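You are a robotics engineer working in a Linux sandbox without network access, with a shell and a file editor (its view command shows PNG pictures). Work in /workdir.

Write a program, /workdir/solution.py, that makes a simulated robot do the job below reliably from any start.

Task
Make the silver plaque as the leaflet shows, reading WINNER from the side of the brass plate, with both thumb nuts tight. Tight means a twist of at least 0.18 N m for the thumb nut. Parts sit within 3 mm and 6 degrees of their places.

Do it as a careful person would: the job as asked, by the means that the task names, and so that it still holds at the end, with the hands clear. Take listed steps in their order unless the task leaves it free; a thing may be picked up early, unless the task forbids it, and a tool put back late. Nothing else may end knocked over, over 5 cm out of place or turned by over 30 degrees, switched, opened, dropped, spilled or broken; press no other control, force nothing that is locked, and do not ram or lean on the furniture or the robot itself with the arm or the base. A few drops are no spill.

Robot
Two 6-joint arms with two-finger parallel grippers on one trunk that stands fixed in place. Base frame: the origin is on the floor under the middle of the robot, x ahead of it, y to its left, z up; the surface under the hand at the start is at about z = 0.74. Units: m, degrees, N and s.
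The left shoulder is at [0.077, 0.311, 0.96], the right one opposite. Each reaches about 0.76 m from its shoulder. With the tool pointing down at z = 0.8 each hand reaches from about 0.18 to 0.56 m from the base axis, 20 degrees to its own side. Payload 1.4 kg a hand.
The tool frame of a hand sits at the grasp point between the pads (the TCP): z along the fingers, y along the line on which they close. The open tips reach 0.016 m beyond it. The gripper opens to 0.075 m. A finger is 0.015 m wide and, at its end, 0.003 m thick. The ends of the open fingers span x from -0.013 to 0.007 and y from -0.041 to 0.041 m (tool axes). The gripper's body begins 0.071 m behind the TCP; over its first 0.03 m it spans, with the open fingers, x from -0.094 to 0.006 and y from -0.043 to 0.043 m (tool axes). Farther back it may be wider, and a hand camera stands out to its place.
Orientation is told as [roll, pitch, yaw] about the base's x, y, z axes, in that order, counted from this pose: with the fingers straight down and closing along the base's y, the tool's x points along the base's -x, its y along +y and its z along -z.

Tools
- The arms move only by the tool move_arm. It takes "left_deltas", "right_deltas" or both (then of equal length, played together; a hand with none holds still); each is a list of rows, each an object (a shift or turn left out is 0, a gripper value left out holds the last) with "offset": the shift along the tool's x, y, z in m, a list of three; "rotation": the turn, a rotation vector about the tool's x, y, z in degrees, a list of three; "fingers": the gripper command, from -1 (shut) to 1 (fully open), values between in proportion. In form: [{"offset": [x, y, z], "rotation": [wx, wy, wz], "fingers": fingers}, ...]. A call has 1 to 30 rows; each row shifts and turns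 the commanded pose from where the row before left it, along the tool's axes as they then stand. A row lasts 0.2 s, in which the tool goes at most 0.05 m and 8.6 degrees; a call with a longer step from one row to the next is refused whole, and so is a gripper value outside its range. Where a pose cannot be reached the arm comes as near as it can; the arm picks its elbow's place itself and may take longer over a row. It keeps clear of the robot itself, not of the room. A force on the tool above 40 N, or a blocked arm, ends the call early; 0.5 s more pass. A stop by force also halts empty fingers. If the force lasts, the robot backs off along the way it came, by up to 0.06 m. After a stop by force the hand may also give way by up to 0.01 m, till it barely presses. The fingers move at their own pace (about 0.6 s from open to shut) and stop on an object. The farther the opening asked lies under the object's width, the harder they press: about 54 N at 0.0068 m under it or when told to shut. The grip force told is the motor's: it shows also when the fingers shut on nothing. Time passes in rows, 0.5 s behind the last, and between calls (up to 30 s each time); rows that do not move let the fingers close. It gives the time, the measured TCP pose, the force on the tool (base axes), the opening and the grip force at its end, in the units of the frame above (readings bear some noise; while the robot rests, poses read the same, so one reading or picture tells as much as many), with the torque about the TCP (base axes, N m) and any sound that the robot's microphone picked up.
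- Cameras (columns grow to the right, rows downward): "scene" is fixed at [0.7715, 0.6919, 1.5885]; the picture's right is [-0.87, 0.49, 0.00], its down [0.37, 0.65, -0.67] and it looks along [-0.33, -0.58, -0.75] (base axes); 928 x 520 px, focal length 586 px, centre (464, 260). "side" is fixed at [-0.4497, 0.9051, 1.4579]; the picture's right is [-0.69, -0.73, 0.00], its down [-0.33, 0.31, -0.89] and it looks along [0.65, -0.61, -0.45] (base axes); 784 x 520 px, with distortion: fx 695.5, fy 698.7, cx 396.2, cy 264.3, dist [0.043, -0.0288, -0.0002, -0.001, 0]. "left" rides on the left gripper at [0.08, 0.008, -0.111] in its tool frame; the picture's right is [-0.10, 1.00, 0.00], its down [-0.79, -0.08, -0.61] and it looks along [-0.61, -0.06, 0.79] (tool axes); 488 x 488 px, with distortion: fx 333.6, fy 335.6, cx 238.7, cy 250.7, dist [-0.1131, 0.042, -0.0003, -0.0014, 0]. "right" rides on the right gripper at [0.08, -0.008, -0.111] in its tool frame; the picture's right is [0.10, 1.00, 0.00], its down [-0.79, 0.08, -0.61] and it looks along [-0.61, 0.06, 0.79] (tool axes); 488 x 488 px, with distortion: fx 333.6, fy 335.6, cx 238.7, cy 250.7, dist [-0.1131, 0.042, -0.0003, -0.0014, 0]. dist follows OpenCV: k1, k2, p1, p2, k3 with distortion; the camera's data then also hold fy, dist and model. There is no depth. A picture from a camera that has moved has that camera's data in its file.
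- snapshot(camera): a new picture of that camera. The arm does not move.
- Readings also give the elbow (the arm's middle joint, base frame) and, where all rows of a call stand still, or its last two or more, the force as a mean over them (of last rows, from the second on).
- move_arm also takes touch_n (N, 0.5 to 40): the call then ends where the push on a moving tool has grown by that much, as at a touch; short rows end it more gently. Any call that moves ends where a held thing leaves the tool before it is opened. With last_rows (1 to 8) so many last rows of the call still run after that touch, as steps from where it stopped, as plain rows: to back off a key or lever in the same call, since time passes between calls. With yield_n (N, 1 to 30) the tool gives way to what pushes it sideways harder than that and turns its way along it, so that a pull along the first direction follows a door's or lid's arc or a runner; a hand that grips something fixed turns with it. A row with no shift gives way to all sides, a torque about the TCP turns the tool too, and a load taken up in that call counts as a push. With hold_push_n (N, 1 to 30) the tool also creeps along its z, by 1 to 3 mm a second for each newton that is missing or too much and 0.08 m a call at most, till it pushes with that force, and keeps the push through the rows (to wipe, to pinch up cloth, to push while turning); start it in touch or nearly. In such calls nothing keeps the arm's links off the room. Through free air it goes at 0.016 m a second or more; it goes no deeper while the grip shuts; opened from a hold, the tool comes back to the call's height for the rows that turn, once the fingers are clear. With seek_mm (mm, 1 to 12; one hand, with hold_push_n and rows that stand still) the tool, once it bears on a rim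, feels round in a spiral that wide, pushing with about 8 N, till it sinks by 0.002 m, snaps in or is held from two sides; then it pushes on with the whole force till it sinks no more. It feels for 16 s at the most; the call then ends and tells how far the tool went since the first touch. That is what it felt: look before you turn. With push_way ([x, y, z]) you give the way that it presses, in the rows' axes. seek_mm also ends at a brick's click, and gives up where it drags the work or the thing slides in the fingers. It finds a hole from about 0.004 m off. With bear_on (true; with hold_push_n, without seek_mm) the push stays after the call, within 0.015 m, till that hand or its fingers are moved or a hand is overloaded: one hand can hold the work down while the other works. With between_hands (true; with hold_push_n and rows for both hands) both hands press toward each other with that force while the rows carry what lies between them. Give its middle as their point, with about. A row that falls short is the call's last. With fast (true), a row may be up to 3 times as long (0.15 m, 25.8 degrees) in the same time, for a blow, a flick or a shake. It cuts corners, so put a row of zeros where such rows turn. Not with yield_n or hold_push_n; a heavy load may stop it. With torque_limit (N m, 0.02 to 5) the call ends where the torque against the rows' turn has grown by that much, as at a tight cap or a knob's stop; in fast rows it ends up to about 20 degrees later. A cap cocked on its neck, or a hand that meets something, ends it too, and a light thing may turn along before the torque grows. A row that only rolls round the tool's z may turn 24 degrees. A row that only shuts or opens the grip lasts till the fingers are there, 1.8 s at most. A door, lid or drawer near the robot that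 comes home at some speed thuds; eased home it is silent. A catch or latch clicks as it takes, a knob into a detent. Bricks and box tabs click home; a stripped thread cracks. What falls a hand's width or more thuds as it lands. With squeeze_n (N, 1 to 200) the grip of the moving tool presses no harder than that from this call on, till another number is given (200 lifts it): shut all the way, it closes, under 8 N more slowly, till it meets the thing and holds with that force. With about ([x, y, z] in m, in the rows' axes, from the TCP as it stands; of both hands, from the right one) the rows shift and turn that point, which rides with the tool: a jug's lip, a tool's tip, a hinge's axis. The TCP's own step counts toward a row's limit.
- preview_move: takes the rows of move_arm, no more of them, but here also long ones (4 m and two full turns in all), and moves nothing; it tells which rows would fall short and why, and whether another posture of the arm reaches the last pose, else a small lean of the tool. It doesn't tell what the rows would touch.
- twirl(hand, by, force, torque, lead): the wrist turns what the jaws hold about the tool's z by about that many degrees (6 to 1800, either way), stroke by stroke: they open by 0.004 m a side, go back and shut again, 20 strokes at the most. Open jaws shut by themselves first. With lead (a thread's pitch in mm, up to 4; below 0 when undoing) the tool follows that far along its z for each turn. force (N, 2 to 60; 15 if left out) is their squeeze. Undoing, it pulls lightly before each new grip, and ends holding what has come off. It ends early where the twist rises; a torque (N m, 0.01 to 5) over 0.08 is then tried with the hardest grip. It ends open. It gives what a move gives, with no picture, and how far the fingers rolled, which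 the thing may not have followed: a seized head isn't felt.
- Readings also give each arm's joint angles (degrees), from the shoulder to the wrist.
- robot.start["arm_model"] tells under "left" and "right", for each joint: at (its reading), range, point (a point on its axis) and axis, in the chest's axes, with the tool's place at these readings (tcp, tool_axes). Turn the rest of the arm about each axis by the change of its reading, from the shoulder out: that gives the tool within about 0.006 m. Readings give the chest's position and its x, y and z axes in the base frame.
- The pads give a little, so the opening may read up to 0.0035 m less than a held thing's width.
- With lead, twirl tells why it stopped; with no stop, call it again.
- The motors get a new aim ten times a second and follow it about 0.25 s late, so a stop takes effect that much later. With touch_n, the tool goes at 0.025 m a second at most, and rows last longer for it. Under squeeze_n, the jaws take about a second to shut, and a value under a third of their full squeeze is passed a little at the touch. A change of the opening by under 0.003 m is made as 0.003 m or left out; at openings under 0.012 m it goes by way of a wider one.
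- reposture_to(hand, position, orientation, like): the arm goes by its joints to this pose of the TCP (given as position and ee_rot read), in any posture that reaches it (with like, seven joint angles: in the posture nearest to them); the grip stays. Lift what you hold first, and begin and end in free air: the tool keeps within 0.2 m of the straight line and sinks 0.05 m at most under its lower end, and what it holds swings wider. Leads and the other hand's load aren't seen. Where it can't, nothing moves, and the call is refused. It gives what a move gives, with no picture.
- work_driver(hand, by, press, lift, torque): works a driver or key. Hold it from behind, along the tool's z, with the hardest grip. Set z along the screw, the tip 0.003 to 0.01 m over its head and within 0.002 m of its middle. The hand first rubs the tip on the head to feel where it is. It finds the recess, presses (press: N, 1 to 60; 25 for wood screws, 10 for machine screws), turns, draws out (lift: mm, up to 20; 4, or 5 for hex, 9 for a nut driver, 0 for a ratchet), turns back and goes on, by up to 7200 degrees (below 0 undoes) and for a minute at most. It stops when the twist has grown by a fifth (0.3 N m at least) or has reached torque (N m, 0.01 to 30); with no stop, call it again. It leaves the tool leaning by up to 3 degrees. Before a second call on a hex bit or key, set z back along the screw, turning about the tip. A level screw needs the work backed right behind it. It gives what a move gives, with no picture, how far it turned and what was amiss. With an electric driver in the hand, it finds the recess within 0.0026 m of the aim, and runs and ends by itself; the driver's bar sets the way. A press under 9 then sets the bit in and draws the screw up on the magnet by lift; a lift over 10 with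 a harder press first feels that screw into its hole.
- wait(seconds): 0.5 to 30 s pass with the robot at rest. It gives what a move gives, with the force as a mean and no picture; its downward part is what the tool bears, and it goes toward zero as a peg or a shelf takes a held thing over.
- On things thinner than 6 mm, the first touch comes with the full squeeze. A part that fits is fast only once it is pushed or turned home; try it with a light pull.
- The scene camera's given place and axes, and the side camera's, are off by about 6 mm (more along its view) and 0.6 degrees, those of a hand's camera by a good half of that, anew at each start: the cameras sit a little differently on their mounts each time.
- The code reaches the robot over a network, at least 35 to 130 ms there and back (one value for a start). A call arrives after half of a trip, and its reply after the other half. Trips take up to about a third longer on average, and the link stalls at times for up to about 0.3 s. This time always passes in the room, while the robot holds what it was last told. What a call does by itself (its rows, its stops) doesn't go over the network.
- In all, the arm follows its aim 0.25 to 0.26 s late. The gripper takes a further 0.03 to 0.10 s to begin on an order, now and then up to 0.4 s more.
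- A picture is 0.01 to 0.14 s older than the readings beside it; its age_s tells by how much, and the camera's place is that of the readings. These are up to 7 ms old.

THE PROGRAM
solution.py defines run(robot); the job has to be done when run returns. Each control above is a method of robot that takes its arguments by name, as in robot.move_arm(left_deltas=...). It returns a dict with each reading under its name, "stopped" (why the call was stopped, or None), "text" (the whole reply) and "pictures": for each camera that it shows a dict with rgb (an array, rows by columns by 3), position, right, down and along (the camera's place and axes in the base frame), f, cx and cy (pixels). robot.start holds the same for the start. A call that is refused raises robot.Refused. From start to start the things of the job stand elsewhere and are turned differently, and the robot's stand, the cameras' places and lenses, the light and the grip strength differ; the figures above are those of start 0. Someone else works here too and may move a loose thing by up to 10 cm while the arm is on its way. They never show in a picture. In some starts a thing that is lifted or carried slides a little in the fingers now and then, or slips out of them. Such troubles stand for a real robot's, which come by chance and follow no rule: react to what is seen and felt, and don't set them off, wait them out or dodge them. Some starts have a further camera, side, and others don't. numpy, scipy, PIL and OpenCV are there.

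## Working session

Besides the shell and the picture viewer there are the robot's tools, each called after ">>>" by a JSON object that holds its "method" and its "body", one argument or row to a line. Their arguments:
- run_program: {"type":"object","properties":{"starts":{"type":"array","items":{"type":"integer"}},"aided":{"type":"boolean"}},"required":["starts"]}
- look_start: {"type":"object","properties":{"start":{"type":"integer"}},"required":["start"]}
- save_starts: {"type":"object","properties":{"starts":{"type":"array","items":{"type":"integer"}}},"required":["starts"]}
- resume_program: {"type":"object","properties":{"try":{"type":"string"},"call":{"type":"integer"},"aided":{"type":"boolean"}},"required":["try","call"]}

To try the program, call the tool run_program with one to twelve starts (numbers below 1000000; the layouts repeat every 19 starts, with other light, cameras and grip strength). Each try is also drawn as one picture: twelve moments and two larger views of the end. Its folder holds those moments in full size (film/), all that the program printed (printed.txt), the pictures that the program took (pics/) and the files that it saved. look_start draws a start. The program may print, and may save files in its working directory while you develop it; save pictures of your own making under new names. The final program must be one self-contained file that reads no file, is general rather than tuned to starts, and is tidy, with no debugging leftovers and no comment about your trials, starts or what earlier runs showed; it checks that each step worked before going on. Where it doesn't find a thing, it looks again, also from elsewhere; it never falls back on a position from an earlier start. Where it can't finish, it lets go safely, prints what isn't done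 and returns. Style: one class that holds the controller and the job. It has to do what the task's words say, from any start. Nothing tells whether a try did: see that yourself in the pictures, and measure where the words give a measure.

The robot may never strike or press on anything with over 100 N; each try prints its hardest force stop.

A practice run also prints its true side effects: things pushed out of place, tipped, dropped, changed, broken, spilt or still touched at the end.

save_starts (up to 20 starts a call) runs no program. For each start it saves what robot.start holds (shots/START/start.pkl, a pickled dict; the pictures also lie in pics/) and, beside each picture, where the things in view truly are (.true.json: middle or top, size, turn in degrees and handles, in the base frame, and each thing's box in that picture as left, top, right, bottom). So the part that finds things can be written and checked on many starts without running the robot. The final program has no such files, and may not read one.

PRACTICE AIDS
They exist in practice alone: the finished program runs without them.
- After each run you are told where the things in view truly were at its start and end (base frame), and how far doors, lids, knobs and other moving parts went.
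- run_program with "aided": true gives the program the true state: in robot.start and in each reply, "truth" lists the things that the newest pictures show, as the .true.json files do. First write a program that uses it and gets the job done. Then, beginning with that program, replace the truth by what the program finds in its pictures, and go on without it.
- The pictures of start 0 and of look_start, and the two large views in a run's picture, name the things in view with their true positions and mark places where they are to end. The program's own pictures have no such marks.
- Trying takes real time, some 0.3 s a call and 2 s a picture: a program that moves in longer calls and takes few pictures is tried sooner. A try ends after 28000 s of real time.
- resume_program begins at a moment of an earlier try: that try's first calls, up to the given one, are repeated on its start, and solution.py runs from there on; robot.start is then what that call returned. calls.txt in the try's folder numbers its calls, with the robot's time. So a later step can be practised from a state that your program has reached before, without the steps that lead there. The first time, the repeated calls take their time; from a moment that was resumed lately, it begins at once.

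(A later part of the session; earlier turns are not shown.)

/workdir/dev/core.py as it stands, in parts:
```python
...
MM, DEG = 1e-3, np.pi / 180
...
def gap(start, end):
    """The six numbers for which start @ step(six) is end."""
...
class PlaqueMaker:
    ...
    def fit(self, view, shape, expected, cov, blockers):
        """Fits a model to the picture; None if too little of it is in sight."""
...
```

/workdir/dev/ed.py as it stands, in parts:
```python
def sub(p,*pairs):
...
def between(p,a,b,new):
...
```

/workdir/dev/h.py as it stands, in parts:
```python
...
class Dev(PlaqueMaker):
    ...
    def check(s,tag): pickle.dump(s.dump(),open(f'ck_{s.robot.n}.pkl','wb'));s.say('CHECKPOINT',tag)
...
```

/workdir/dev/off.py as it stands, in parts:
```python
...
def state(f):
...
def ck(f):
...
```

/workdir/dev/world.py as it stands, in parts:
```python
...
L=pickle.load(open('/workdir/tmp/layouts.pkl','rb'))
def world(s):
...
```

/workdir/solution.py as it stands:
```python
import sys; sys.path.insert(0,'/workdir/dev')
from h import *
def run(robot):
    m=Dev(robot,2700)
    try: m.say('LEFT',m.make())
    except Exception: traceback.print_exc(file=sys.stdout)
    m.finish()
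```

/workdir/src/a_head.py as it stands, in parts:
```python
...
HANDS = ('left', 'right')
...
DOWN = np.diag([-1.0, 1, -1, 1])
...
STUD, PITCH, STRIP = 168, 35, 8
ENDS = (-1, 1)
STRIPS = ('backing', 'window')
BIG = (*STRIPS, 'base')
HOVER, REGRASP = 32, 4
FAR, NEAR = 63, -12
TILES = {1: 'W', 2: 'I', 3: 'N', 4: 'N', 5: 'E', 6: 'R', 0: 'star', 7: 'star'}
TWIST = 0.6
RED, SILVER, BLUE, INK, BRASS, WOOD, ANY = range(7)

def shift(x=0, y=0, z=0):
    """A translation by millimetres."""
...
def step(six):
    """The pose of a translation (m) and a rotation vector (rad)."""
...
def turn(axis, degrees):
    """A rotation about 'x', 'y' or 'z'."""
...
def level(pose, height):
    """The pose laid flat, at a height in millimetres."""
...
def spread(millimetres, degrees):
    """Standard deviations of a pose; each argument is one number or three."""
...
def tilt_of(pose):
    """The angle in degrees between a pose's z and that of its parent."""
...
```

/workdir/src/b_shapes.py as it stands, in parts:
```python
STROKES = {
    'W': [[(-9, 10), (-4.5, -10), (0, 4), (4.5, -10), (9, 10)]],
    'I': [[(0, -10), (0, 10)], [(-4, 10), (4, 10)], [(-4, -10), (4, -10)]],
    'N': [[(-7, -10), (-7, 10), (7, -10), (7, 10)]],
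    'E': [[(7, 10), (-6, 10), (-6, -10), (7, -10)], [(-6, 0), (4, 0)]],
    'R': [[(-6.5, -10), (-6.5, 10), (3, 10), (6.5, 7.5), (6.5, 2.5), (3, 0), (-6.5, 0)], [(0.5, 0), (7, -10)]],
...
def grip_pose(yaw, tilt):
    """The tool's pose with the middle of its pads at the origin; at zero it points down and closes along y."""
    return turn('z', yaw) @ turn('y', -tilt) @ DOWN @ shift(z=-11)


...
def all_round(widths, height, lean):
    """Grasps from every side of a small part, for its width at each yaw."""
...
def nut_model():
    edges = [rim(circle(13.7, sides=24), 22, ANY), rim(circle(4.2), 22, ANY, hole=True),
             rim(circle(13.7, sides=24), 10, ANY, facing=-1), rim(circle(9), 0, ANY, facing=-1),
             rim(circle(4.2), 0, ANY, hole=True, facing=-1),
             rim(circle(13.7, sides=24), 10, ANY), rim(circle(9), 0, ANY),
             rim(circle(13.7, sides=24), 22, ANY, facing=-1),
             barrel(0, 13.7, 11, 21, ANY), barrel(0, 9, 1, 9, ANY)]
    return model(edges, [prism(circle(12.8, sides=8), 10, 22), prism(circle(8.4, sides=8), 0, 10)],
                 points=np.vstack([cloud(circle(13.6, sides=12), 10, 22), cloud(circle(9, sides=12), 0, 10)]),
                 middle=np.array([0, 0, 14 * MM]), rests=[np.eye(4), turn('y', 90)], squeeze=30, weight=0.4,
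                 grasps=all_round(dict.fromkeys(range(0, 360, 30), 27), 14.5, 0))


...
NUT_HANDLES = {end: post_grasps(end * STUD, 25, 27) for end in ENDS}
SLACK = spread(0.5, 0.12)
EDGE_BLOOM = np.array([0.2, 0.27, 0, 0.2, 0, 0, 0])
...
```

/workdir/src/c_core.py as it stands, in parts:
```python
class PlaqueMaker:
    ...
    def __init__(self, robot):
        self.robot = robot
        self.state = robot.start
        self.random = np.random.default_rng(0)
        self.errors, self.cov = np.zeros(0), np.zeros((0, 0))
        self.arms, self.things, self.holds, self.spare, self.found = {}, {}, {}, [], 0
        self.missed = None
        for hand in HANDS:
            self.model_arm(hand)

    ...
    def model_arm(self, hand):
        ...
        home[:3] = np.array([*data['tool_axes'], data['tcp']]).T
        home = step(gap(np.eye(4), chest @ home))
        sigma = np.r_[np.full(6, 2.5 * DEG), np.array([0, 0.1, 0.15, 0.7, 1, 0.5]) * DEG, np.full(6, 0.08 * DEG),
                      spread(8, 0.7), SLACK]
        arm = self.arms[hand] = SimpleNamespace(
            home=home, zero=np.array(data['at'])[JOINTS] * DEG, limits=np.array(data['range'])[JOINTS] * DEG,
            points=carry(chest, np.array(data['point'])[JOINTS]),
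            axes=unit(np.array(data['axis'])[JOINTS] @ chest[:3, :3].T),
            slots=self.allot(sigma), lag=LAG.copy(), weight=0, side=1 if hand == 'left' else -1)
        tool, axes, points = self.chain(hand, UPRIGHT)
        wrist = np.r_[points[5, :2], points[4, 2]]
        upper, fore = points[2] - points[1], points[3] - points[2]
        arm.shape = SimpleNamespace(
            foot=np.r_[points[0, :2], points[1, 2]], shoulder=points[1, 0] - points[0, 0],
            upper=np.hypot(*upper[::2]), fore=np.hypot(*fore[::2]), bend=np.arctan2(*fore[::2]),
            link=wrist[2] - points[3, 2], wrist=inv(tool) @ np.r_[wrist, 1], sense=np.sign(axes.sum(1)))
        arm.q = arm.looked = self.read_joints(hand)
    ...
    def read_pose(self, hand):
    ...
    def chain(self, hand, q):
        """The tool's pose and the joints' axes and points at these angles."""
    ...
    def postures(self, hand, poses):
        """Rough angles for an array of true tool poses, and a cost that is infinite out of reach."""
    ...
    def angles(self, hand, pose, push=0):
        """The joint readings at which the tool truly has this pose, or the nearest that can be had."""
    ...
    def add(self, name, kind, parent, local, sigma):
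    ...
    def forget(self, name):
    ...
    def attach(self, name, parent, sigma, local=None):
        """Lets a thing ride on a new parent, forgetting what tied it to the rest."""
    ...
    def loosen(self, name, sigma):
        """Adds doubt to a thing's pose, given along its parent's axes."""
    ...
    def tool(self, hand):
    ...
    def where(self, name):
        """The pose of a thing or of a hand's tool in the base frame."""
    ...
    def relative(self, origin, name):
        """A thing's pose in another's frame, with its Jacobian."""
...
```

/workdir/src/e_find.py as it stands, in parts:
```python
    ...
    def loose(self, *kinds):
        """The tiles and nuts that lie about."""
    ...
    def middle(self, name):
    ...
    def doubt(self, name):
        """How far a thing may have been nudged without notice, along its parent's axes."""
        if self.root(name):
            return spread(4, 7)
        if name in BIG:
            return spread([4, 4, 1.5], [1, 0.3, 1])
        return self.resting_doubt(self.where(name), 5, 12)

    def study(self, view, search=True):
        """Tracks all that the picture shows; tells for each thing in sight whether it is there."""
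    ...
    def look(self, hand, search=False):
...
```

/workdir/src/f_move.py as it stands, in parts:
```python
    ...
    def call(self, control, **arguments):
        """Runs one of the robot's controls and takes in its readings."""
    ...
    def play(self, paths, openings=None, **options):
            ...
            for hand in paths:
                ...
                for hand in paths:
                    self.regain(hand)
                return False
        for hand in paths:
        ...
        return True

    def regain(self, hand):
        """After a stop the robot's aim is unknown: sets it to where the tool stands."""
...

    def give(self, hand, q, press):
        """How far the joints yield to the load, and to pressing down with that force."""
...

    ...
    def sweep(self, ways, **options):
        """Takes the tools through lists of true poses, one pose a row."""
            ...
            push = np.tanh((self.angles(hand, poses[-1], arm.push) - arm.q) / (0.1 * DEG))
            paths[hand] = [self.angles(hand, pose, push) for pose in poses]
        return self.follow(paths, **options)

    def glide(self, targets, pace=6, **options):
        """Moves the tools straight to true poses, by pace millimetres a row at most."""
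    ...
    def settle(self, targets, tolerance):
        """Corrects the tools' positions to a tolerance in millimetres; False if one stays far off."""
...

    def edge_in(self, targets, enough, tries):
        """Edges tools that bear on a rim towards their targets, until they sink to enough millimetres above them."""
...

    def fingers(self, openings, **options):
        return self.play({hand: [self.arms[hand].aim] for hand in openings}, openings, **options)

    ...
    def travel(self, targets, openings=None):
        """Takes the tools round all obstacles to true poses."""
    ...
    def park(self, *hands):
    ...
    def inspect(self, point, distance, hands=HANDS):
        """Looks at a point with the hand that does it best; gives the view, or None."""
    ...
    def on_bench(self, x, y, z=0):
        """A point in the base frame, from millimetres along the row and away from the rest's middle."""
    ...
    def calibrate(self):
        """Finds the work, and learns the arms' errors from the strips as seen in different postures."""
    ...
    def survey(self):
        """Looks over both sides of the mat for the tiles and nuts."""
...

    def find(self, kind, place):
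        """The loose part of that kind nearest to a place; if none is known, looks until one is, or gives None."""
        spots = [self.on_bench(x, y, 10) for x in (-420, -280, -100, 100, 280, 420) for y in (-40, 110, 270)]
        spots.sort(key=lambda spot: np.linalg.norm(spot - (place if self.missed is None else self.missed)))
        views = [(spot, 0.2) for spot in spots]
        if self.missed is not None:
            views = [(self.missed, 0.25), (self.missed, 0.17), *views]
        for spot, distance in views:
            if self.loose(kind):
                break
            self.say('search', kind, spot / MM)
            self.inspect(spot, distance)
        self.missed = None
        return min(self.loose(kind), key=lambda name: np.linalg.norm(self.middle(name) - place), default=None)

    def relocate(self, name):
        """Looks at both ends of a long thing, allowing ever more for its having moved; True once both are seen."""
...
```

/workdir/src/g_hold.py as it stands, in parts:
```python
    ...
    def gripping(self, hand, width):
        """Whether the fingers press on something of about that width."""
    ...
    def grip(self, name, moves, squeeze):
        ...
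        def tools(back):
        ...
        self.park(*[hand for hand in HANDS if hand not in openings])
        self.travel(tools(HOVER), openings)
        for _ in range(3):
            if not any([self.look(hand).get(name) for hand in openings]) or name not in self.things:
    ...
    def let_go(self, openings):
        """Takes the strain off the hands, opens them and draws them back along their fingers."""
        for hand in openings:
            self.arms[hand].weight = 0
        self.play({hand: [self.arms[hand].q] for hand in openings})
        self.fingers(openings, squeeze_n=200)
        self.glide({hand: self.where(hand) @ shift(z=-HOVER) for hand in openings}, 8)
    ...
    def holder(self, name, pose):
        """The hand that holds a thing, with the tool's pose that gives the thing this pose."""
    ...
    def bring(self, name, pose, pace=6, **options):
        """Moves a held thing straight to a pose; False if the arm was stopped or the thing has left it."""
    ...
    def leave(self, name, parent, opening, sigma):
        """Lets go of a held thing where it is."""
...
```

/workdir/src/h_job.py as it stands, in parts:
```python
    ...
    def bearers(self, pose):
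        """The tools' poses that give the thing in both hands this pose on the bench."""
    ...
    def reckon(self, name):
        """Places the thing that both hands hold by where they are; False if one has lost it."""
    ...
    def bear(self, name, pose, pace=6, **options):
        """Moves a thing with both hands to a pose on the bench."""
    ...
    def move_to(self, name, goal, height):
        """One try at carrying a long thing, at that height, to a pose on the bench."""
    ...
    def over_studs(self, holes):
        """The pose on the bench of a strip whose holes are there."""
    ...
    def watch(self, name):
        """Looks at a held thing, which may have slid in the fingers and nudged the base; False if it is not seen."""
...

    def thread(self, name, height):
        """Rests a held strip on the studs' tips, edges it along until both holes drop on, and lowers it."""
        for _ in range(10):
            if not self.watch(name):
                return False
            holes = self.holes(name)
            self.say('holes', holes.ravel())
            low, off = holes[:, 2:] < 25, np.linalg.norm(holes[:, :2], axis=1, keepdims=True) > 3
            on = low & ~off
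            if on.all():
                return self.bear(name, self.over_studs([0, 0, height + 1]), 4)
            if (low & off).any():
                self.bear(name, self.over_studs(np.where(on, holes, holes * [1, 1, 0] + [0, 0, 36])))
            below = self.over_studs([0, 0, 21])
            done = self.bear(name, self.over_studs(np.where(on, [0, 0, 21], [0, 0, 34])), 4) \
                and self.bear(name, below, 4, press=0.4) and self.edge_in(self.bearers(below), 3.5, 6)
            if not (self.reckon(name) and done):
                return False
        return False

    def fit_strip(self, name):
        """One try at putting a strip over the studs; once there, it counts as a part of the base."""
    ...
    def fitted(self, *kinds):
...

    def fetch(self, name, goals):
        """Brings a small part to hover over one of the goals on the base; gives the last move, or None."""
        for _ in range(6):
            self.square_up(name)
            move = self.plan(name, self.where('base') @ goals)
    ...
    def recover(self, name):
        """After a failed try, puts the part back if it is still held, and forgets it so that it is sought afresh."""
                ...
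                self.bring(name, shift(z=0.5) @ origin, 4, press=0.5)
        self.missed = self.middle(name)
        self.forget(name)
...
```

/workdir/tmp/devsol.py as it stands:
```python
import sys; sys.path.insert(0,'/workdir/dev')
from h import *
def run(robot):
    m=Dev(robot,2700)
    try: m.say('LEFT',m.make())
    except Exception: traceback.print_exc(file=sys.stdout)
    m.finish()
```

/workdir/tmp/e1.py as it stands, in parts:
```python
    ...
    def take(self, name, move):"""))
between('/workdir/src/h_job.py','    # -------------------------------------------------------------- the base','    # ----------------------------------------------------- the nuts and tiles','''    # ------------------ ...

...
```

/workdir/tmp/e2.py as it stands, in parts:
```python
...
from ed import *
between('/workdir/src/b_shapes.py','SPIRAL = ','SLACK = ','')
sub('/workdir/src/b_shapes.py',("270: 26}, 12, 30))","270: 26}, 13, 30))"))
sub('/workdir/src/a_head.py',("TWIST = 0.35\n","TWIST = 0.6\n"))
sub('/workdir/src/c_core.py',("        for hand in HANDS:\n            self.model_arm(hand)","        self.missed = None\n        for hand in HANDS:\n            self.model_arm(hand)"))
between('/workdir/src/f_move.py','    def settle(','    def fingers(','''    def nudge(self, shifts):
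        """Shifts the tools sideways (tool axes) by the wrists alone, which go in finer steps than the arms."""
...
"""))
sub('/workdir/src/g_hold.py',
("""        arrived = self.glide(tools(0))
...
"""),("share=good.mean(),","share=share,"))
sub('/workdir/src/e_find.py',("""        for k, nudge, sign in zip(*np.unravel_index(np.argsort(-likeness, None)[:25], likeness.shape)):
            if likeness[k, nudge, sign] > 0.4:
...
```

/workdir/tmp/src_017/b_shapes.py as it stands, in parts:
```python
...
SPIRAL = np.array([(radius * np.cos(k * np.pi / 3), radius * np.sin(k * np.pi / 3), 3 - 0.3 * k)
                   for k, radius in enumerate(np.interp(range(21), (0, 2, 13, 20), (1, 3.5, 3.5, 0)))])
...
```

```bash
cd /workdir; cat > tmp/t26.py <<'E'
import sys;sys.path.insert(0,'/workdir/dev')
from off import *
np.set_printoptions(precision=2,suppress=True,linewidth=200)
run=sys.argv[1];h=sys.argv[2]
m=ck(sorted(glob.glob(f'/workdir/runs/{run}/ck_*'))[0]);L=pickle.load(open(f'/workdir/runs/{run}/log.pkl','rb'))
def integ(fn):
    P=None;out=[]
    for l in L:
        if h+'_deltas' in l['kw']:
            if P is None:
                P=m.chain(h,l['aim'][h])[0]
            else:
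                for r in l['kw'][h+'_deltas']: P=P@fn(np.array(r['offset']),np.array(r['rotation']))
            if l['r']['stopped']: break
            m.state=l['r'];out.append((l['n'],*(gap(P,m.read_pose(h))/spread(1,1))))
    return np.array(out)
H={'exact':lambda o,r:step(np.r_[o,r*DEG]),
 'r.1':lambda o,r:step(np.r_[o.round(4),r.round(1)*DEG]),
 'r.01':lambda o,r:step(np.r_[o.round(4),r.round(2)*DEG]),
 'dead':lambda o,r:step(np.r_[o,r*DEG*(np.linalg.norm(r)>0.1)]),
 'euler':lambda o,r:shift(*o/MM)@turn('x',r[0])@turn('y',r[1])@turn('z',r[2]),}
for k,f in H.items():
    o=integ(f);print(k)
    for part in np.array_split(o,8): print('  ',int(part[0,0]),np.median(part[:,1:],0))
for l in L:
    if l['kind']=='reposture_to': print(l['n'],l['r']['time']-L[l['n']-2]['r']['time'])
E
timeout 100 python tmp/t26.py 020_start5 right
```

```text
exact
   1 [ 0.66 -0.2  -0.71  0.19  0.21 -0.08]
   74 [ 0.04 -0.2  -5.79  0.44  0.04  0.25]
   199 [-0.32  0.07 -0.18 -0.   -0.1  -0.07]
   413 [ -1.41  -2.84 -14.75  -0.24  -0.2   -0.73]
   462 [-1.55  3.35  8.63 -0.88 -0.17 -0.91]
   506 [-0.85  2.66  3.02 -0.66  0.13 -1.22]
   549 [ 1.17  2.14  0.74  0.04  0.15 -1.23]
   591 [ 0.65  2.17  2.51  0.01  0.26 -1.28]
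r.1
   1 [-0.23  1.29 -2.29 -0.54  0.07 -0.15]
   74 [-4.11  0.97 -6.   -1.35 -0.98 -0.52]
   199 [-0.44 -0.32 -1.2   0.39 -0.17 -1.82]
   413 [  2.8   -1.94 -16.83   0.32   1.12  -3.53]
   462 [-5.68  2.39  5.69 -1.37 -1.85 -3.79]
   506 [-5.04  1.51 -0.07 -2.78 -2.02 -4.27]
   549 [-3.71  0.82 -2.43 -3.23 -2.11 -4.45]
   591 [-3.85  0.78 -0.7  -3.78 -1.54 -4.38]
r.01
   1 [ 0.72 -0.52 -0.71  0.15  0.17  0.04]
   74 [-0.43 -0.64 -6.26  0.4  -0.01  0.44]
   199 [-0.94  0.21 -1.18 -0.15 -0.14  0.2 ]
   413 [ -1.13  -1.23 -15.53  -0.06  -0.19  -0.4 ]
   462 [-1.55  3.43  7.29 -0.85 -0.19 -0.54]
   506 [-0.89  2.35  1.66 -0.61  0.04 -0.78]
   549 [ 0.53  0.87 -0.55 -0.11  0.02 -0.79]
   591 [-0.73  0.78  1.4  -0.06  0.21 -0.78]
dead
   1 [ 0.72 -0.52 -0.96  0.14  0.34  0.02]
   74 [-0.73 -0.43 -5.53 -1.07  0.08 -0.48]
   199 [ 0.7   0.78 -1.93  0.29 -0.41 -1.94]
   413 [ -2.64  -2.48 -16.68   1.33   0.19  -3.18]
   462 [-0.43  3.64  6.81 -2.02 -0.88 -3.37]
   506 [ 0.21  3.06  1.09 -1.5  -0.58 -3.69]
   549 [ 1.57  2.57 -1.26 -1.07 -0.52 -3.71]
   591 [ 1.89  2.3   0.47 -1.16 -0.02 -3.75]
euler
   1 [ 0.75 -2.9   1.11  2.81  1.92 -0.37]
   74 [ 1.57 -3.77 -3.33  2.62  5.94  2.41]
   199 [-1.38 -0.26  0.69 -2.04 -1.38  2.46]
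   413 [  0.48   1.02 -12.45   0.86  -6.32   1.8 ]
   462 [-1.41  1.84 11.08 -3.46  4.17  1.73]
   506 [-0.6   1.15  5.4  -3.    4.27  1.17]
   549 [ 1.85 -0.39  2.76 -3.22  5.03  0.98]
   591 [ 0.67 -0.26  4.2  -3.43  5.86  0.71]
368 0.7999999999999545
393 0.8000000000000682
637 0.8999999999999773
656 0.8999999999999773
```

```bash
cd /workdir; grep -h "holes\|seated\|nut \[\|tile" runs/018_start*/printed.txt | cut -c1-120 | head -50; grep -h "nut \[" runs/01[79]*/printed.txt runs/019*/say.txt | grep -v stroke | cut -c1-100 | head -30; grep -n "edge" runs/020_start5/say.txt | sed -n '75,110p' | cut -c1-80
```

```text
[75 t=138 real=134] holes [ 2.3 -0.3 38.   2.3  2.7 38.1]
[79 t=145 real=143] holes [ 1.1 -0.6 18.   1.1 -0.5 16.9]
[86 t=152 real=153] seated [-1.4 -0.3 -0.3 -1.4 -0.2 -0.5]
[98 t=172 real=176] holes [ 2.8 -2.6 36.6  2.7  0.6 38.2]
[102 t=179 real=188] holes [ 1.9  1.2 27.6  1.9  2.  27.6]
[106 t=186 real=198] holes [ 1.3  1.8 27.9  1.3  2.  27.7]
[110 t=192 real=210] holes [ 1.4  1.6 27.3  1.4  1.1 27.4]
[114 t=199 real=221] holes [ 1.9  1.5 27.3  1.9  1.  27.4]
[118 t=206 real=233] holes [ 4.5  1.9 28.5  4.5  0.8 27.9]
[122 t=212 real=244] holes [-0.2 -0.5 18.3 -0.2 -0.3 17.1]
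[129 t=220 real=256] seated [-0.  -0.4  7.7 -0.  -0.5  7.6]
[200 t=340 real=388] nut [ 2.1 -3.8 11.7]
[203 t=346 real=399] nut [ 1.4 -2.2 11.4]
[206 t=352 real=410] nut [ 2.  -2.1 11.3]
[209 t=359 real=421] nut [-0.1 -4.5 11.7]
[212 t=365 real=432] nut [ 0.6 -3.  11.3]
[215 t=371 real=443] nut [ 2.4 -4.4 11.3]
[218 t=378 real=455] nut [ 1.  -0.6  6.4]
[224 t=386 real=463]   seen True True nut [-167.     0.8   24.1   -1.2    0.5] base [  2.3 -14.3  34.8   1.2  -0.4   0.3
[230 t=400 real=485]   seen True True nut [-167.     0.7   23.3   -1.2    0.5] base [  2.6 -13.7  34.6   1.1  -0.3   0.2
[235 t=414 real=508]   seen True True nut [-167.1    0.7   22.4   -1.2    0.3] base [  2.7 -13.6  34.6   1.   -0.3  -0. 
[245 t=432 real=530]   seen True True nut [-167.1    0.5   21.7   -0.9    0.3] base [  3.  -13.9  34.5   1.   -0.3   0.1
[255 t=450 real=554]   seen True True nut [-167.1    0.3   21.    -0.9    0.2] base [  3.4 -14.2  34.4   0.9  -0.3   0.1
[263 t=466 real=576]   seen True True nut [-167.1    0.3   20.4   -0.8    0.2] base [  3.4 -14.2  34.4   0.8  -0.3   0.2
[272 t=483 real=601]   seen True True nut [-167.     0.3   19.7   -0.9    0.2] base [  3.7 -14.1  34.3   0.8  -0.3   0. 
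[280 t=498 real=623]   seen True True nut [-167.     0.3   19.    -0.7    0.2] base [  4.1 -14.3  34.4   0.7  -0.3   0.2
[285 t=512 real=646]   seen True True nut [-167.1    0.3   18.2   -0.6    0.1] base [  4.3 -14.9  34.4   0.7  -0.3   0.2
[295 t=531 real=671]   seen True True nut [-167.     0.3   17.6   -0.6    0.2] base [  4.5 -15.2  34.3   0.6  -0.3   0.4
[305 t=549 real=697]   seen True True nut [-167.     0.2   16.8   -0.6    0.1] base [  4.8 -15.5  34.4   0.6  -0.3   0.4
[310 t=564 real=716]   seen True True nut [-166.9    0.2   16.6   -0.6    0.1] base [  5.1 -15.4  34.3   0.6  -0.3   0.3
[315 t=580 real=737]   seen True True nut [-166.9    0.2   16.6   -0.6    0.1] base [  5.1 -16.   34.3   0.6  -0.3   0.2
[332 t=618 real=778] tile [ 1.4 -0.7  1.4 -0.  -0.4 -0.1]
[336 t=622 real=785] tile in True [ 0.2 -0.6 -0.5 -0.4 -0.6  0.1]
[353 t=655 real=817] tile [-4.6 -1.2  7.2  0.  -0.5 -0.3]
[357 t=662 real=828] tile [-4.4  0.5  6.9  0.  -0.2 -0.1]
[361 t=669 real=840] tile [ 2.6  0.8  1.8 -0.4 -1.3  0.2]
[365 t=673 real=847] tile in True [ 1.4  0.4 -0.7  0.6 -0.5  0.5]
[377 t=700 real=869] tile [-1.5 -2.5  6.7 -0.5 -0.3  0.2]
[381 t=706 real=879] tile [ 1.8 -1.1  1.1  0.  -0.6 -0.1]
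[385 t=710 real=884] tile in True [ 0.5 -0.8 -0.9 -0.6 -0.7 -0.3]
[82 t=136 real=135] holes [-1.3 -1.8 33.5 -1.3 -0.6 35.9]
[86 t=143 real=145] holes [-0.3 -1.7 17.9 -0.3 -1.3 21.5]
[93 t=150 real=155] seated [ 0.1 -0.2 -2.1  0.1 -0.6  0.1]
[107 t=170 real=178] holes [-0.9  2.3 38.  -0.9  0.6 39.3]
[111 t=177 real=191] holes [-0.1 -0.2 19.2 -0.1 -0.3 19.5]
[118 t=184 real=201] seated [0.2 0.4 8.  0.2 0.  7.9]
[166 t=266 real=294] nut [-2.   1.1 13. ]
[169 t=272 real=305] nut [-2.1 -0.1 13.3]
[172 t=278 real=318] nut [-2.   0.1 13.3]
[175 t=285 real=329] nut [-2.9 -0.4 13.2]
[147 t=247 real=246] nut [ 2.5 -1.4 13.2  1.   0.4  0.4]
[150 t=253 real=257] nut [-0.   0.4  9.9 -0.4  0.2  0.7]
[156 t=349 real=333] nut [  1.6  -0.9   9.6  -1.6   1.6 159.8]
[174 t=385 real=368] nut [-0.4  0.1 14.8 -0.2 -0.1 -0.1]
[177 t=391 real=380] nut [ 2.4  0.1  9.3 -0.2 -0.1 -0.4]
[183 t=427 real=418] nut [  4.2   0.7   8.7  -1.2   0.4 -14.8]
94:[155 t=210 r=309]    edge l [-1.1 -1.  -6.6]
95:[155 t=210 r=309]    edge r [-0.5 -0.7 -2.5]
97:[160 t=214 r=318]    edge l [-3.4  0.7 -6.2]
98:[160 t=214 r=318]    edge r [-0.7 -0.2 -0.5]
99:[161 t=214 r=320]    edge l [-1.   1.4 -3.9]
100:[161 t=214 r=320]    edge r [ 0.9  0.6 -0.7]
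101:[162 t=215 r=321]    edge l [-0.5  1.4 -3.8]
102:[162 t=215 r=321]    edge r [ 0.9  0.6 -0.7]
103:[163 t=216 r=323]    edge l [-0.5  1.2 -3.8]
104:[163 t=216 r=323]    edge r [ 0.9  0.5 -0.7]
105:[164 t=217 r=325]    edge l [ 0.3  0.4 -3.7]
106:[164 t=217 r=325]    edge r [ 0.9  0.4 -0.7]
107:[165 t=218 r=326]    edge l [-0.8  0.8 -4.1]
108:[165 t=218 r=326]    edge r [ 0.9  0.3 -0.6]
110:[170 t=222 r=335]    edge l [-3.   0.3 -6.2]
111:[170 t=222 r=335]    edge r [-0.9 -0.7 -1.3]
112:[171 t=223 r=337]    edge l [-1.  -0.6 -5.8]
113:[171 t=223 r=337]    edge r [-0.8 -1.1 -1.3]
114:[172 t=224 r=339]    edge l [-0.9 -0.7 -5.8]
115:[172 t=224 r=339]    edge r [-0.8 -1.1 -1.3]
116:[173 t=224 r=340]    edge l [-1.5 -0.4 -6.2]
117:[173 t=224 r=340]    edge r [-0.7 -1.1 -1.3]
118:[174 t=225 r=342]    edge l [-1.1 -0.5 -6.1]
119:[174 t=225 r=342]    edge r [-0.5 -1.2 -1.3]
120:[175 t=226 r=343]    edge l [ 0.1 -0.7 -6. ]
121:[175 t=226 r=343]    edge r [-0.2 -0.9 -1.1]
123:[180 t=230 r=351]    edge l [-3.1 -0.2 -6.3]
124:[180 t=230 r=351]    edge r [-0.9 -0.1 -2.2]
125:[181 t=231 r=353]    edge l [-1.9 -0.3 -5.7]
126:[181 t=231 r=353]    edge r [-0.7 -0.2 -2. ]
127:[182 t=232 r=355]    edge l [-0.9 -0.4 -5.9]
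128:[182 t=232 r=355]    edge r [-0.4 -0.5 -1.7]
129:[183 t=233 r=356]    edge l [-1.5 -0.3 -6.2]
130:[183 t=233 r=356]    edge r [-0.3 -0.6 -1.7]
131:[184 t=234 r=358]    edge l [-0.5 -0.4 -6.4]
132:[184 t=234 r=358]    edge r [ 0.6 -0.8 -2. ]grep: runs/019*/say.txt: No such file or directory
```

```bash
cd /workdir; cat dev/world.py; cat dev/off.py; cat dev/pm.py; ls shots | tr '\n' ' '
```

```text
from off import *
L=pickle.load(open('/workdir/tmp/layouts.pkl','rb'))
def world(s):
    R=SimpleNamespace(start=pickle.load(open(f'/workdir/shots/{s}/start.pkl','rb')))
    m=PlaqueMaker(R);bench(m,*L[s][0])
    for k,t in enumerate(L[s][1]):
        n=t['name']
        kind='nut' if 'nut' in n else 'star' if 'star' in n else n.split()[1].upper() if 'letter' in n else None
        if not kind: continue
        T=turn('z',t.get('yaw') or 0)@turn('y',t.get('tilt') or 0)
        if kind!='nut' and 0<(t.get('tilt') or 0)<45: T=turn('x',np.sign(t['centre'][1])*-t['tilt'])@turn('z',t['yaw'])
        T[:3,3]=np.array(t['centre'])-T[:3,:3]@[0,0,.011 if kind=='nut' else .010]
        m.add(f'{kind} {k}',kind,None,T,spread(1,1))
    return m
"""offline replay helpers"""
import sys,pickle,time,json,glob; sys.path.insert(0,'/workdir/dev')
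from core import *
from mont import mont
np.set_printoptions(precision=2,suppress=True,linewidth=190)
def loadpic(f):
    p=json.load(open(f[:-4]+'.json'));p['rgb']=cv2.imread(f)[:,:,::-1].copy();return p
def frames(run):
    L=pickle.load(open(f'/workdir/runs/{run}/log.pkl','rb'));out=[]
    files=[f for f in sorted(glob.glob(f'/workdir/runs/{run}/pics/*.png')) if '/000_' not in f]
    S=[l for l in L if l['kind']=='snapshot']
    for l,f in zip(S,files):
        h=l['kw']['camera']
        if h in HANDS: out.append((h,l['state'],l['cmd'][h],l.get('pic') or loadpic(f)))
    return out
def setstate(m,h,state,cmd):
    m.state=state;T=np.eye(4);T[:3,3]=cmd[0];T[:3,:3]=cmd[1]
    m.arms[h].aim=m.solve(lambda a:m.nominal(h,a),T,m.read_joints(h))[0];m.take_readings(h);m.fade_slack(h)
def draw(im,r,col=(0,255,0),k=1):
    if r is None: return
    for u,e,f in zip(r.targets,r.misses,r.found): cv2.circle(im,tuple(np.round((u+.5)*k-.5).astype(int)),1,col if f and abs(e)<1 else (255,0,255),-1)
def bench(m,xb,yc):
    m.add('bench','camera',None,shift((xb-.157)*1e3,yc*1e3,749)@turn('z',-90),spread([3,3,.1],[.02,.02,.3]))
    for n,y,z,s in(('rest',0,0,1),('mat',0,0,1),('leaflet',0,0,1),('window',-45,12,1),('backing',43,12,1),('base',172,24,1)):
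        m.add(n,'base 0' if n=='base' else n,'bench',shift(0,y,z),spread([2,2,.2],[.1,.03,.5]))
def state(f):
    d=pickle.load(open(f,'rb'));m=PlaqueMaker.__new__(PlaqueMaker);hand,pic=d.pop('view');m.__dict__.update(d)
    for t in m.things.values(): t.kind='base 0' if t.kind=='base' else t.kind;t.model=MODELS[t.kind]
    for a in m.arms.values(): a.__dict__.setdefault('weight',0)
    m.say=print;m.holds=getattr(m,'holds',{})
    return m,m.make_view(hand,pic)
def ck(f):
    d=pickle.load(open(f,'rb'));m=PlaqueMaker.__new__(PlaqueMaker);m.__dict__.update(d)
    for t in m.things.values(): t.model=MODELS[t.kind]
    m.say=print
    return m
import sys,glob,os;sys.path.insert(0,'/workdir/dev')
from mont import mont
run=glob.glob(f'/workdir/runs/{sys.argv[1]}*')[0];a,b=int(sys.argv[2]),int(sys.argv[3])
fs=[f for f in sorted(glob.glob(run+'/dbg/*.jpg')) if a<=int(f[-8:-4])<=b][:12]
n=len(fs);mont(fs,min(n,2 if n<=2 else 3 if n<=6 else 4),'/workdir/tmp/m.png',1 if n<=2 else .8 if n<=6 else .64,[f[-8:-4] for f in fs])
0 1 10 11 12 13 14 15 16 17 18 2 3 4 5 6 7 8 9 
```

```bash
cd /workdir; cp -r src tmp/src_020; cat > tmp/e21.py <<'E'
import sys;sys.path.insert(0,'/workdir/dev')
from ed import *
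sub('src/a_head.py',('TWIST = 0.6\n','NUT_GRIP, TWIST = 12, 0.42\n'))
sub('src/b_shapes.py',("@ DOWN @ shift(z=-11)","@ DOWN @ shift(3, 0, -11)"),
 ("all_round(dict.fromkeys(range(0, 360, 30), 27), 14.5, 0)","all_round(dict.fromkeys(range(0, 360, 30), 27), NUT_GRIP, 0)"),
 ("SLACK = spread","""SPIRAL = [shift(z=4 - k / 5) @ turn('z', 60 * k) @ shift(np.interp(k, (0, 6, 15, 20), (1.5, 4, 4, 0))) @ turn('z', -60 * k)
          for k in range(21)]
# A dipped tile's way into the window's corner: inset, height, lean and press, row by row.
SLIDE = np.vstack([np.linspace(a, b, rows) for a, b, rows in (
    ((2, -4, 7, 0.5), (-4.5, -4, 7, 0.9), 6), ((-4, -4, 6, 1), (-3, -6, 0, 1.5), 5), ((-2, -7, 0, 1.5), (0, -8, 0, 1.5), 3))])
SLACK = spread"""))
sub('src/c_core.py',("self.missed = None","self.missed = {}"),("weight=0, side","weight=0, trim=np.zeros(2), side"))
sub('src/e_find.py',("""        if name in BIG:
            return spread([4, 4, 1.5], [1, 0.3, 1])
""","""        if name in BIG:
            return spread([4, 4, 1.5], [1, 0.3, 1])
        if name in self.fitted('nut'):
            return spread([0.1, 0.1, 2], [0.5, 0.5, 0])
"""))
f='src/f_move.py'
sub(f,("self.regain(hand)\n","self.anchor(hand, self.arms[hand].q)\n"),
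 ("paths[hand] = [self.angles(hand, pose, push) for pose in poses]","paths[hand] = [self.angles(hand, shift(*arm.trim) @ pose, push) for pose in poses]"))
between(f,"    def regain(","    def give(",'''    def anchor(self, hand, q):
        """Tells the robot its aim outright: after a stop it is unknown, and over many rows it drifts."""
        self.arms[hand].aim = q.copy()
        pose = self.chain(hand, q)[0] @ DOWN
        try:
            self.call('reposture_to', hand=hand, position=pose[:3, 3].tolist(), like=np.insert(q / DEG, 2, 0).tolist(),
                      orientation=Rotation.from_matrix(pose[:3, :3]).as_euler('xyz', degrees=True).tolist())
        except self.robot.Refused:
            self.say('RECOVER anchor refused')

''')
between(f,"    def edge_in(","    def fingers(",'''    def land(self, targets, heights):
        """Lowers the tools gently from heights (mm) above their targets, and trims later moves by what they miss."""
        done = self.glide({hand: shift(z=heights[hand]) @ target for hand, target in targets.items()}, 4) \\
            and self.glide(targets, 4, press=0.3)
        for hand, target in targets.items():
            arm = self.arms[hand]
            miss = (self.where(hand) - target)[:3, 3] / MM
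            self.say('   land', hand[0], heights[hand], 'miss', miss, 'trim', arm.trim)
            arm.trim = np.clip(arm.trim - 0.7 * miss[:2] * bool(heights[hand]), -6, 6)
        return done

    def sink(self, targets, heights):
        """Lands held holes on the studs, and circles those that stay up on the tips."""
        if not self.land(targets, heights):
            return False
        ways = {hand: [offset @ target for offset in SPIRAL] for hand, target in targets.items()
                if heights[hand] and (self.where(hand) - target)[2, 3] > 4 * MM}
        return not ways or self.sweep(ways, press=0.4)

''')
between(f,"    def find(self, kind","    def relocate(",'''    def find(self, kind, place):
        """The loose part of that kind nearest to a place; if none is known, looks until one is, or gives None."""
        last = None if self.loose(kind) else self.missed.pop(kind, None)
        spots = [self.on_bench(x, y, 10) for x in (-420, -280, -100, 100, 280, 420) for y in (-40, 110, 270)]
        spots.sort(key=lambda spot: np.linalg.norm(spot - (place if last is None else last)))
        views = [(spot, 0.2) for spot in spots]
        for spot, distance in views if last is None else [(last, 0.25), (last, 0.17), *views]:
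            if self.loose(kind):
                break
            self.say('search', kind, spot / MM)
            self.inspect(spot, distance)
        return min(self.loose(kind), key=lambda name: np.linalg.norm(self.middle(name) - place), default=None)

''')
g='src/g_hold.py'
sub(g,("""        self.travel(tools(HOVER), openings)
        for _ in range(3):""","""        for hand in openings:
            self.anchor(hand, self.arms[hand].aim)
        self.travel(tools(HOVER), openings)
        for _ in range(3):"""),
 ("            self.arms[hand].weight = 0\n        self.play","            self.arms[hand].weight, self.arms[hand].trim = 0, np.zeros(2)\n        self.play"))
h='src/h_job.py'
between(h,"    def thread(","    def fit_strip(",'''    def thread(self, name, height):
        """Tries a held strip on the studs until both holes have dropped on, and lowers it."""
        for _ in range(16):
            if not self.watch(name):
                return False
            holes = self.holes(name)
            self.say('holes', holes.ravel())
            low, off = holes[:, 2] < 26, np.linalg.norm(holes[:, :2], axis=1) > 3
            on = low & ~off
            if on.all() and holes[:, 2].max() < 23.5:
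                return self.bear(name, self.over_studs([0, 0, height + 1]), 4)
            if (low & off).any():
                holes[~on, 2] = 36
                self.bear(name, self.over_studs(holes))
            done = self.sink(self.bearers(self.over_studs([0, 0, 17 if on.all() else 20])), dict(zip(HANDS, 14 * ~on)))
            if not (self.reckon(name) and done):
                return False
        return False

''')
between(h,"    def fetch(","    def fetch(self, name, goals):x"[:0]+"        for _ in range(6):\n            self.square_up",'''    def occupant(self, x):
        """The part that is fitted at that place along the base, if any."""
        return next((name for name in self.fitted('nut', *STROKES) if abs(self.things[name].local[0, 3] / MM - x) < 15),
                    None)

    def fetch(self, name, goals):
        """Brings a small part to hover over one of the goals on the base; gives the last move, or None."""
''')
between(h,"        self.missed = self.middle(name)",None,'''        self.missed[self.things[name].kind] = self.middle(name)
        self.forget(name)
        if hand:
            self.let_go({hand: self.arms[hand].release})

    def fit_part(self, kind, x, fit):
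        """One try at finding a part and fitting it at that place along the base."""
        if not self.occupant(x):
            name = self.find(kind, (self.where('base') @ shift(x))[:3, 3])
            if name and not fit(name, x):
                self.recover(name)
        return bool(self.occupant(x))

    def fit_nut(self, hand, x):
        """One try at having a tight nut on the stud at x."""
        return self.fit_part('nut', x, self.place_nut) and self.screw(self.occupant(x), hand)

    def place_nut(self, name, x):
        """Sets a nut on the stud at x, where it drops to the start of the thread."""
        move = self.fetch(name, np.array([shift(x, 0, 2 * STRIP) @ turn('z', yaw) for yaw in range(0, 360, 30)]))
        for _ in range(16 * bool(move)):
            if not (self.sink(self.holder(name, self.where('base') @ shift(z=5) @ move.goal), {move.hand: 13})
                    and self.watch(name)):
                return False
            miss = gap(move.goal, self.relative('base', name)[0])[:3] / MM
            self.say('nut', miss)
            if miss[2] < 10.3 and np.hypot(*miss[:2]) < 3:
                self.attach(name, 'base', spread([0.3, 0.3, 1], [0.5, 0.5, 0]), shift(z=miss[2]) @ move.goal)
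                self.let_go({move.hand: 46})
                return True
            if miss[2] < 10.3:
                self.bring(name, shift(z=18 - miss[2]) @ self.where(name))
        return False

    def stroke(self, name, hand):
        """The longest clockwise sweep round a nut that the arm can make, from flats to flats, as poses on the nut."""
        poses = np.array([shift(z=NUT_GRIP - 1) @ grip_pose(-yaw, 0) for yaw in np.arange(0, 720, 7.5)])
        costs = self.postures(hand, self.where(name) @ poses[::4])[1]
        best = max(np.split(np.arange(len(costs)), np.flatnonzero(costs > 1.9)), key=len)[1:9]
        return poses[4 * best[0]:4 * best[-1] + 1]

    def see_nut(self, name, hand):
        """Looks at a nut on its stud, by which the base may have been dragged a little."""
        self.loosen('base', spread([2, 2, 0.05], [0.05, 0.02, 0.6]))
        self.loosen(name, spread([0.05, 0.05, 0.7], [0.2, 0.2, 0]))
        return self.look(hand).get(name) and tilt_of(self.things[name].local) < 12

    def screw(self, name, hand):
        """Runs a nut down its stud in strokes and tightens it; forgets the nut if it is not there."""
        poses = self.stroke(name, hand)
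        self.park(HANDS[hand == 'left'])
        self.anchor(hand, self.arms[hand].aim)
        self.travel({hand: shift(z=HOVER) @ self.where(name) @ poses[0]}, {hand: 52})
        if not (self.see_nut(name, hand) or self.see_nut(name, hand)):
            self.relocate('base')
            self.recover(name)
            return False
        self.glide({hand: self.where(name) @ poses[0]})
        free, tight = True, False
        for _ in range(28):
            height = self.things[name].local[2, 3] / MM - 2 * STRIP
            self.settle({hand: self.where(name) @ poses[0]}, 2)
            tight = not free and height < 3 and self.tighten(name, hand)
            if tight:
                break
            self.fingers({hand: 0}, squeeze_n=30)
            nut = self.where(name)
            free = self.sweep({hand: nut @ poses[self.nearest(hand, nut @ poses) + 1:]}, press=1, torque_limit=0.2)
            here = self.nearest(hand, nut @ poses)
            arm = self.arms[hand]; note = ((arm.aim - arm.q)[5] / DEG, self.state[f'{hand}_torque'][2] * 10, *gap(nut @ poses[here], self.where(hand))[:3] / MM, arm.opening)
            self.fingers({hand: 52}, squeeze_n=200)
            self.sweep({hand: nut @ poses[np.linspace(here, 0, 2 + here // 3).round().astype(int)[1:]]}, fast=True)
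            seen = self.see_nut(name, hand) or self.see_nut(name, hand)
            self.say('stroke', here, len(poses), np.array(note), seen, 'nut', gap(np.eye(4), self.things[name].local)[:3] / MM, 'base', (gap(np.eye(4), self.things['base'].local) / spread(1, 1))[[0, 1, 5]])
            if not seen:
                break
            free = free and self.things[name].local[2, 3] / MM - 2 * STRIP < height - 0.15
        self.let_go({hand: 52})
        return tight

    def nearest(self, hand, poses):
        """Which of the poses is turned most like the tool."""
        return np.argmin([np.linalg.norm(gap(self.where(hand), pose)[3:]) for pose in poses])

    def tighten(self, name, hand):
        """Twists a nut on in small steps with the hardest grip; True once it resists enough."""
        self.anchor(hand, self.arms[hand].aim)
        self.fingers({hand: 0}, squeeze_n=200)
        nut, hold, twists = self.where(name), self.relative(name, hand)[0], [0]
        for count in range(1, 25):
            if not (self.gripping(hand, 27) and self.sweep({hand: [nut @ turn('z', -1.2 * count) @ hold]}, press=1)):
                break
            twists.append(self.state[f'{hand}_torque'][2])
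            arm = self.arms[hand]; self.say('   twist %.2f' % twists[-1], 'wind %.1f turned %.1f' % ((arm.q - arm.aim)[5] / DEG, gap(nut @ hold, self.where(hand))[5] / DEG), self.state[f'{hand}_contact_force'], round(arm.opening, 1), self.state[f'{hand}_finger_force'])
            if twists[-1] > TWIST or (count > 4 and max(twists[-3:]) < max(0.4 * TWIST, max(twists) - 0.1)):
                break
        return max(twists) > 0.85 * TWIST

    def place_tile(self, name, x):
        """Dips a tile's lowest corner into the window at x, slides it into the window's corner, and rights it there."""
        yaws = (0, 180) if self.things[name].kind in ('I', 'N', 'star') else (0,)
        move = self.fetch(name, np.array([shift(x, 0, STRIP) @ turn('z', yaw) for yaw in yaws]))
        if move is None:
            return False
        hand, side = move.hand, -self.arms[move.hand].side

        def dipped(inset, height, lean=7):
            pose = shift(x + side * (13 - inset), inset - 15, 2 * STRIP + height) @ turn('y', side * lean) \\
                @ turn('x', lean) @ shift(-13 * side, 15) @ turn('z', yaws[move.place])
            return self.holder(name, self.where('base') @ pose)

        def miss():
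            return gap(move.goal, self.relative('base', name)[0]) / spread(1, 1)

        for _ in range(10):
            if not (self.land(dipped(3.5, -4), {hand: 11})
                    and self.sweep({hand: [dipped(*row[:3])[hand] for row in SLIDE]}, press=SLIDE[:, 3])
                    and self.gripping(hand, move.width) and self.watch(name)):
                return False
            self.say('tile', miss())
            if miss()[2] < 4.5 and np.abs(miss()[:2]).max() < 4:
                break
            self.bring(name, shift(z=6) @ self.where(name))
        else:
            return False
        seen = self.leave(name, 'base', move.release, spread([0.7, 0.7, 2], [3, 3, 1]))
        self.say('tile in', seen, miss())
        if seen and (np.abs(miss()) < [2.5, 2.5, 2.5, 4.5, 4.5, 4.5]).all():
            self.attach(name, 'base', spread([0.3, 0.3, 0.2], [0.3, 0.3, 0.7]), move.goal)
        else:
            self.attach(name, None, spread(1, 2))
        return seen

    # ---------------------------------------------------------------- the job

    def review(self):
        """Looks the plaque over, and gives up the tiles that are not seen in their windows; True if all are."""
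        unseen = set(self.fitted(*STROKES))
        for x in (-70, 70, 0, -110, 110):
            if any(abs(self.things[name].local[0, 3] / MM - x) < 80 for name in unseen):
                view = self.inspect((self.where('base') @ shift(x, 0, 25))[:3, 3], 0.2)
                unseen -= {name for name in unseen if view and view.sights.get(name)
                           and abs(self.things[name].local[2, 3] / MM - STRIP) < 2.5}
        self.say('review', unseen)
        for name in unseen:
            self.recover(name)
        return not unseen

    def steps(self):
        """The job as (what it does, one try at it), in the leaflet's order."""
        home = level(self.things['base'].local, 24)
        tiles = [(f'fitting {kind} in window {window + 1}',
                  partial(self.fit_part, kind, (window - 3.5) * PITCH, self.place_tile)) for window, kind in TILES.items()]
        yield 'moving the backing aside', \\
            lambda: self.move_to('backing', self.things['window'].local @ shift(0, -4, STRIP), 36)
        yield 'lifting the base onto the rest', partial(self.move_to, 'base', shift(0, FAR, 34), 50)
        for name in STRIPS:
            yield f'fitting the {name} strip', partial(self.fit_strip, name)
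        yield 'bringing the base forward', partial(self.move_to, 'base', shift(0, NEAR, 34), 50)
        for end, hand in zip(ENDS, HANDS):
            yield f'tightening the {hand} nut', partial(self.fit_nut, hand, end * STUD)
        yield from tiles
        yield 'checking the tiles', lambda: all(attempt() for _, attempt in tiles) and self.review()
        yield 'putting the plaque back in its place', partial(self.move_to, 'base', home, 50)
        yield 'seeing all tiles in their windows', lambda: self.review() and len(self.fitted(*STROKES)) == len(TILES)

    def make(self):
        """Does the job; gives what is left undone."""
        self.calibrate()
        self.survey()
        self.say(self.loose())
        steps = list(self.steps())
        for k, (title, attempt) in enumerate(steps):
            self.say('STEP', title)
            if not any(attempt() for _ in range(6)):
                return [title for title, _ in steps[k:]]
            self.check(title)
        self.park(*HANDS)
        return []
''')
E
python tmp/e21.py && sh dev/build.sh && cat > tmp/t27.py <<'E'
import sys;sys.path.insert(0,'/workdir/dev')
from world import *
for s in range(19):
    m=world(s);m.say=print
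    m.things['base'].local=shift(0,NEAR,34)
    out=[]
    for x,h in((-STUD,'left'),(STUD,'right')):
        m.add('n'+h,'nut','base',shift(x,0,24),spread(1,1))
        for dy in(-10,0,10):
            m.things['base'].local=shift(0,NEAR+dy,34)
            try: out.append(len(m.stroke('n'+h,h)))
            except Exception as e: out.append(None)
    print(s,L[s][0],out)
E
timeout 200 python tmp/t27.py
```

```text
0 [0.572, 0.065] [29, 29, 29, 29, 25, 29]
1 [0.622, -0.035] [29, 29, 29, 29, 29, 29]
2 [0.572, 0.015] [29, 29, 29, 29, 29, 29]
3 [0.622, 0.115] [29, 29, 29, 29, 29, 29]
4 [0.572, 0.165] [29, 29, 29, 29, 29, 29]
5 [0.622, 0.015] [29, 29, 29, 29, 29, 29]
6 [0.572, -0.035] [29, 29, 29, 29, 29, 29]
7 [0.622, 0.065] [29, 29, 29, 29, 29, 29]
8 [0.672, 0.015] [29, 29, 29, 29, 29, 29]
9 [0.622, 0.015] [29, 29, 29, 29, 29, 29]
10 [0.572, 0.165] [29, 29, 29, 29, 29, 29]
11 [0.572, 0.015] [29, 29, 29, 29, 29, 29]
12 [0.622, 0.115] [29, 29, 29, 29, 29, 29]
13 [0.572, -0.035] [29, 29, 29, 29, 29, 29]
14 [0.622, 0.065] [29, 29, 29, 29, 29, 29]
15 [0.572, 0.065] [29, 29, 29, 29, 25, 29]
16 [0.572, 0.115] [29, 29, 29, 29, 29, 29]
17 [0.572, 0.115] [29, 29, 29, 29, 29, 29]
18 [0.572, -0.035] [29, 29, 29, 29, 29, 29]
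```

```bash
cd /workdir; sed -i 's/2700/3000/' solution.py; cp solution.py tmp/devsol.py
```

```text
(no output)
```

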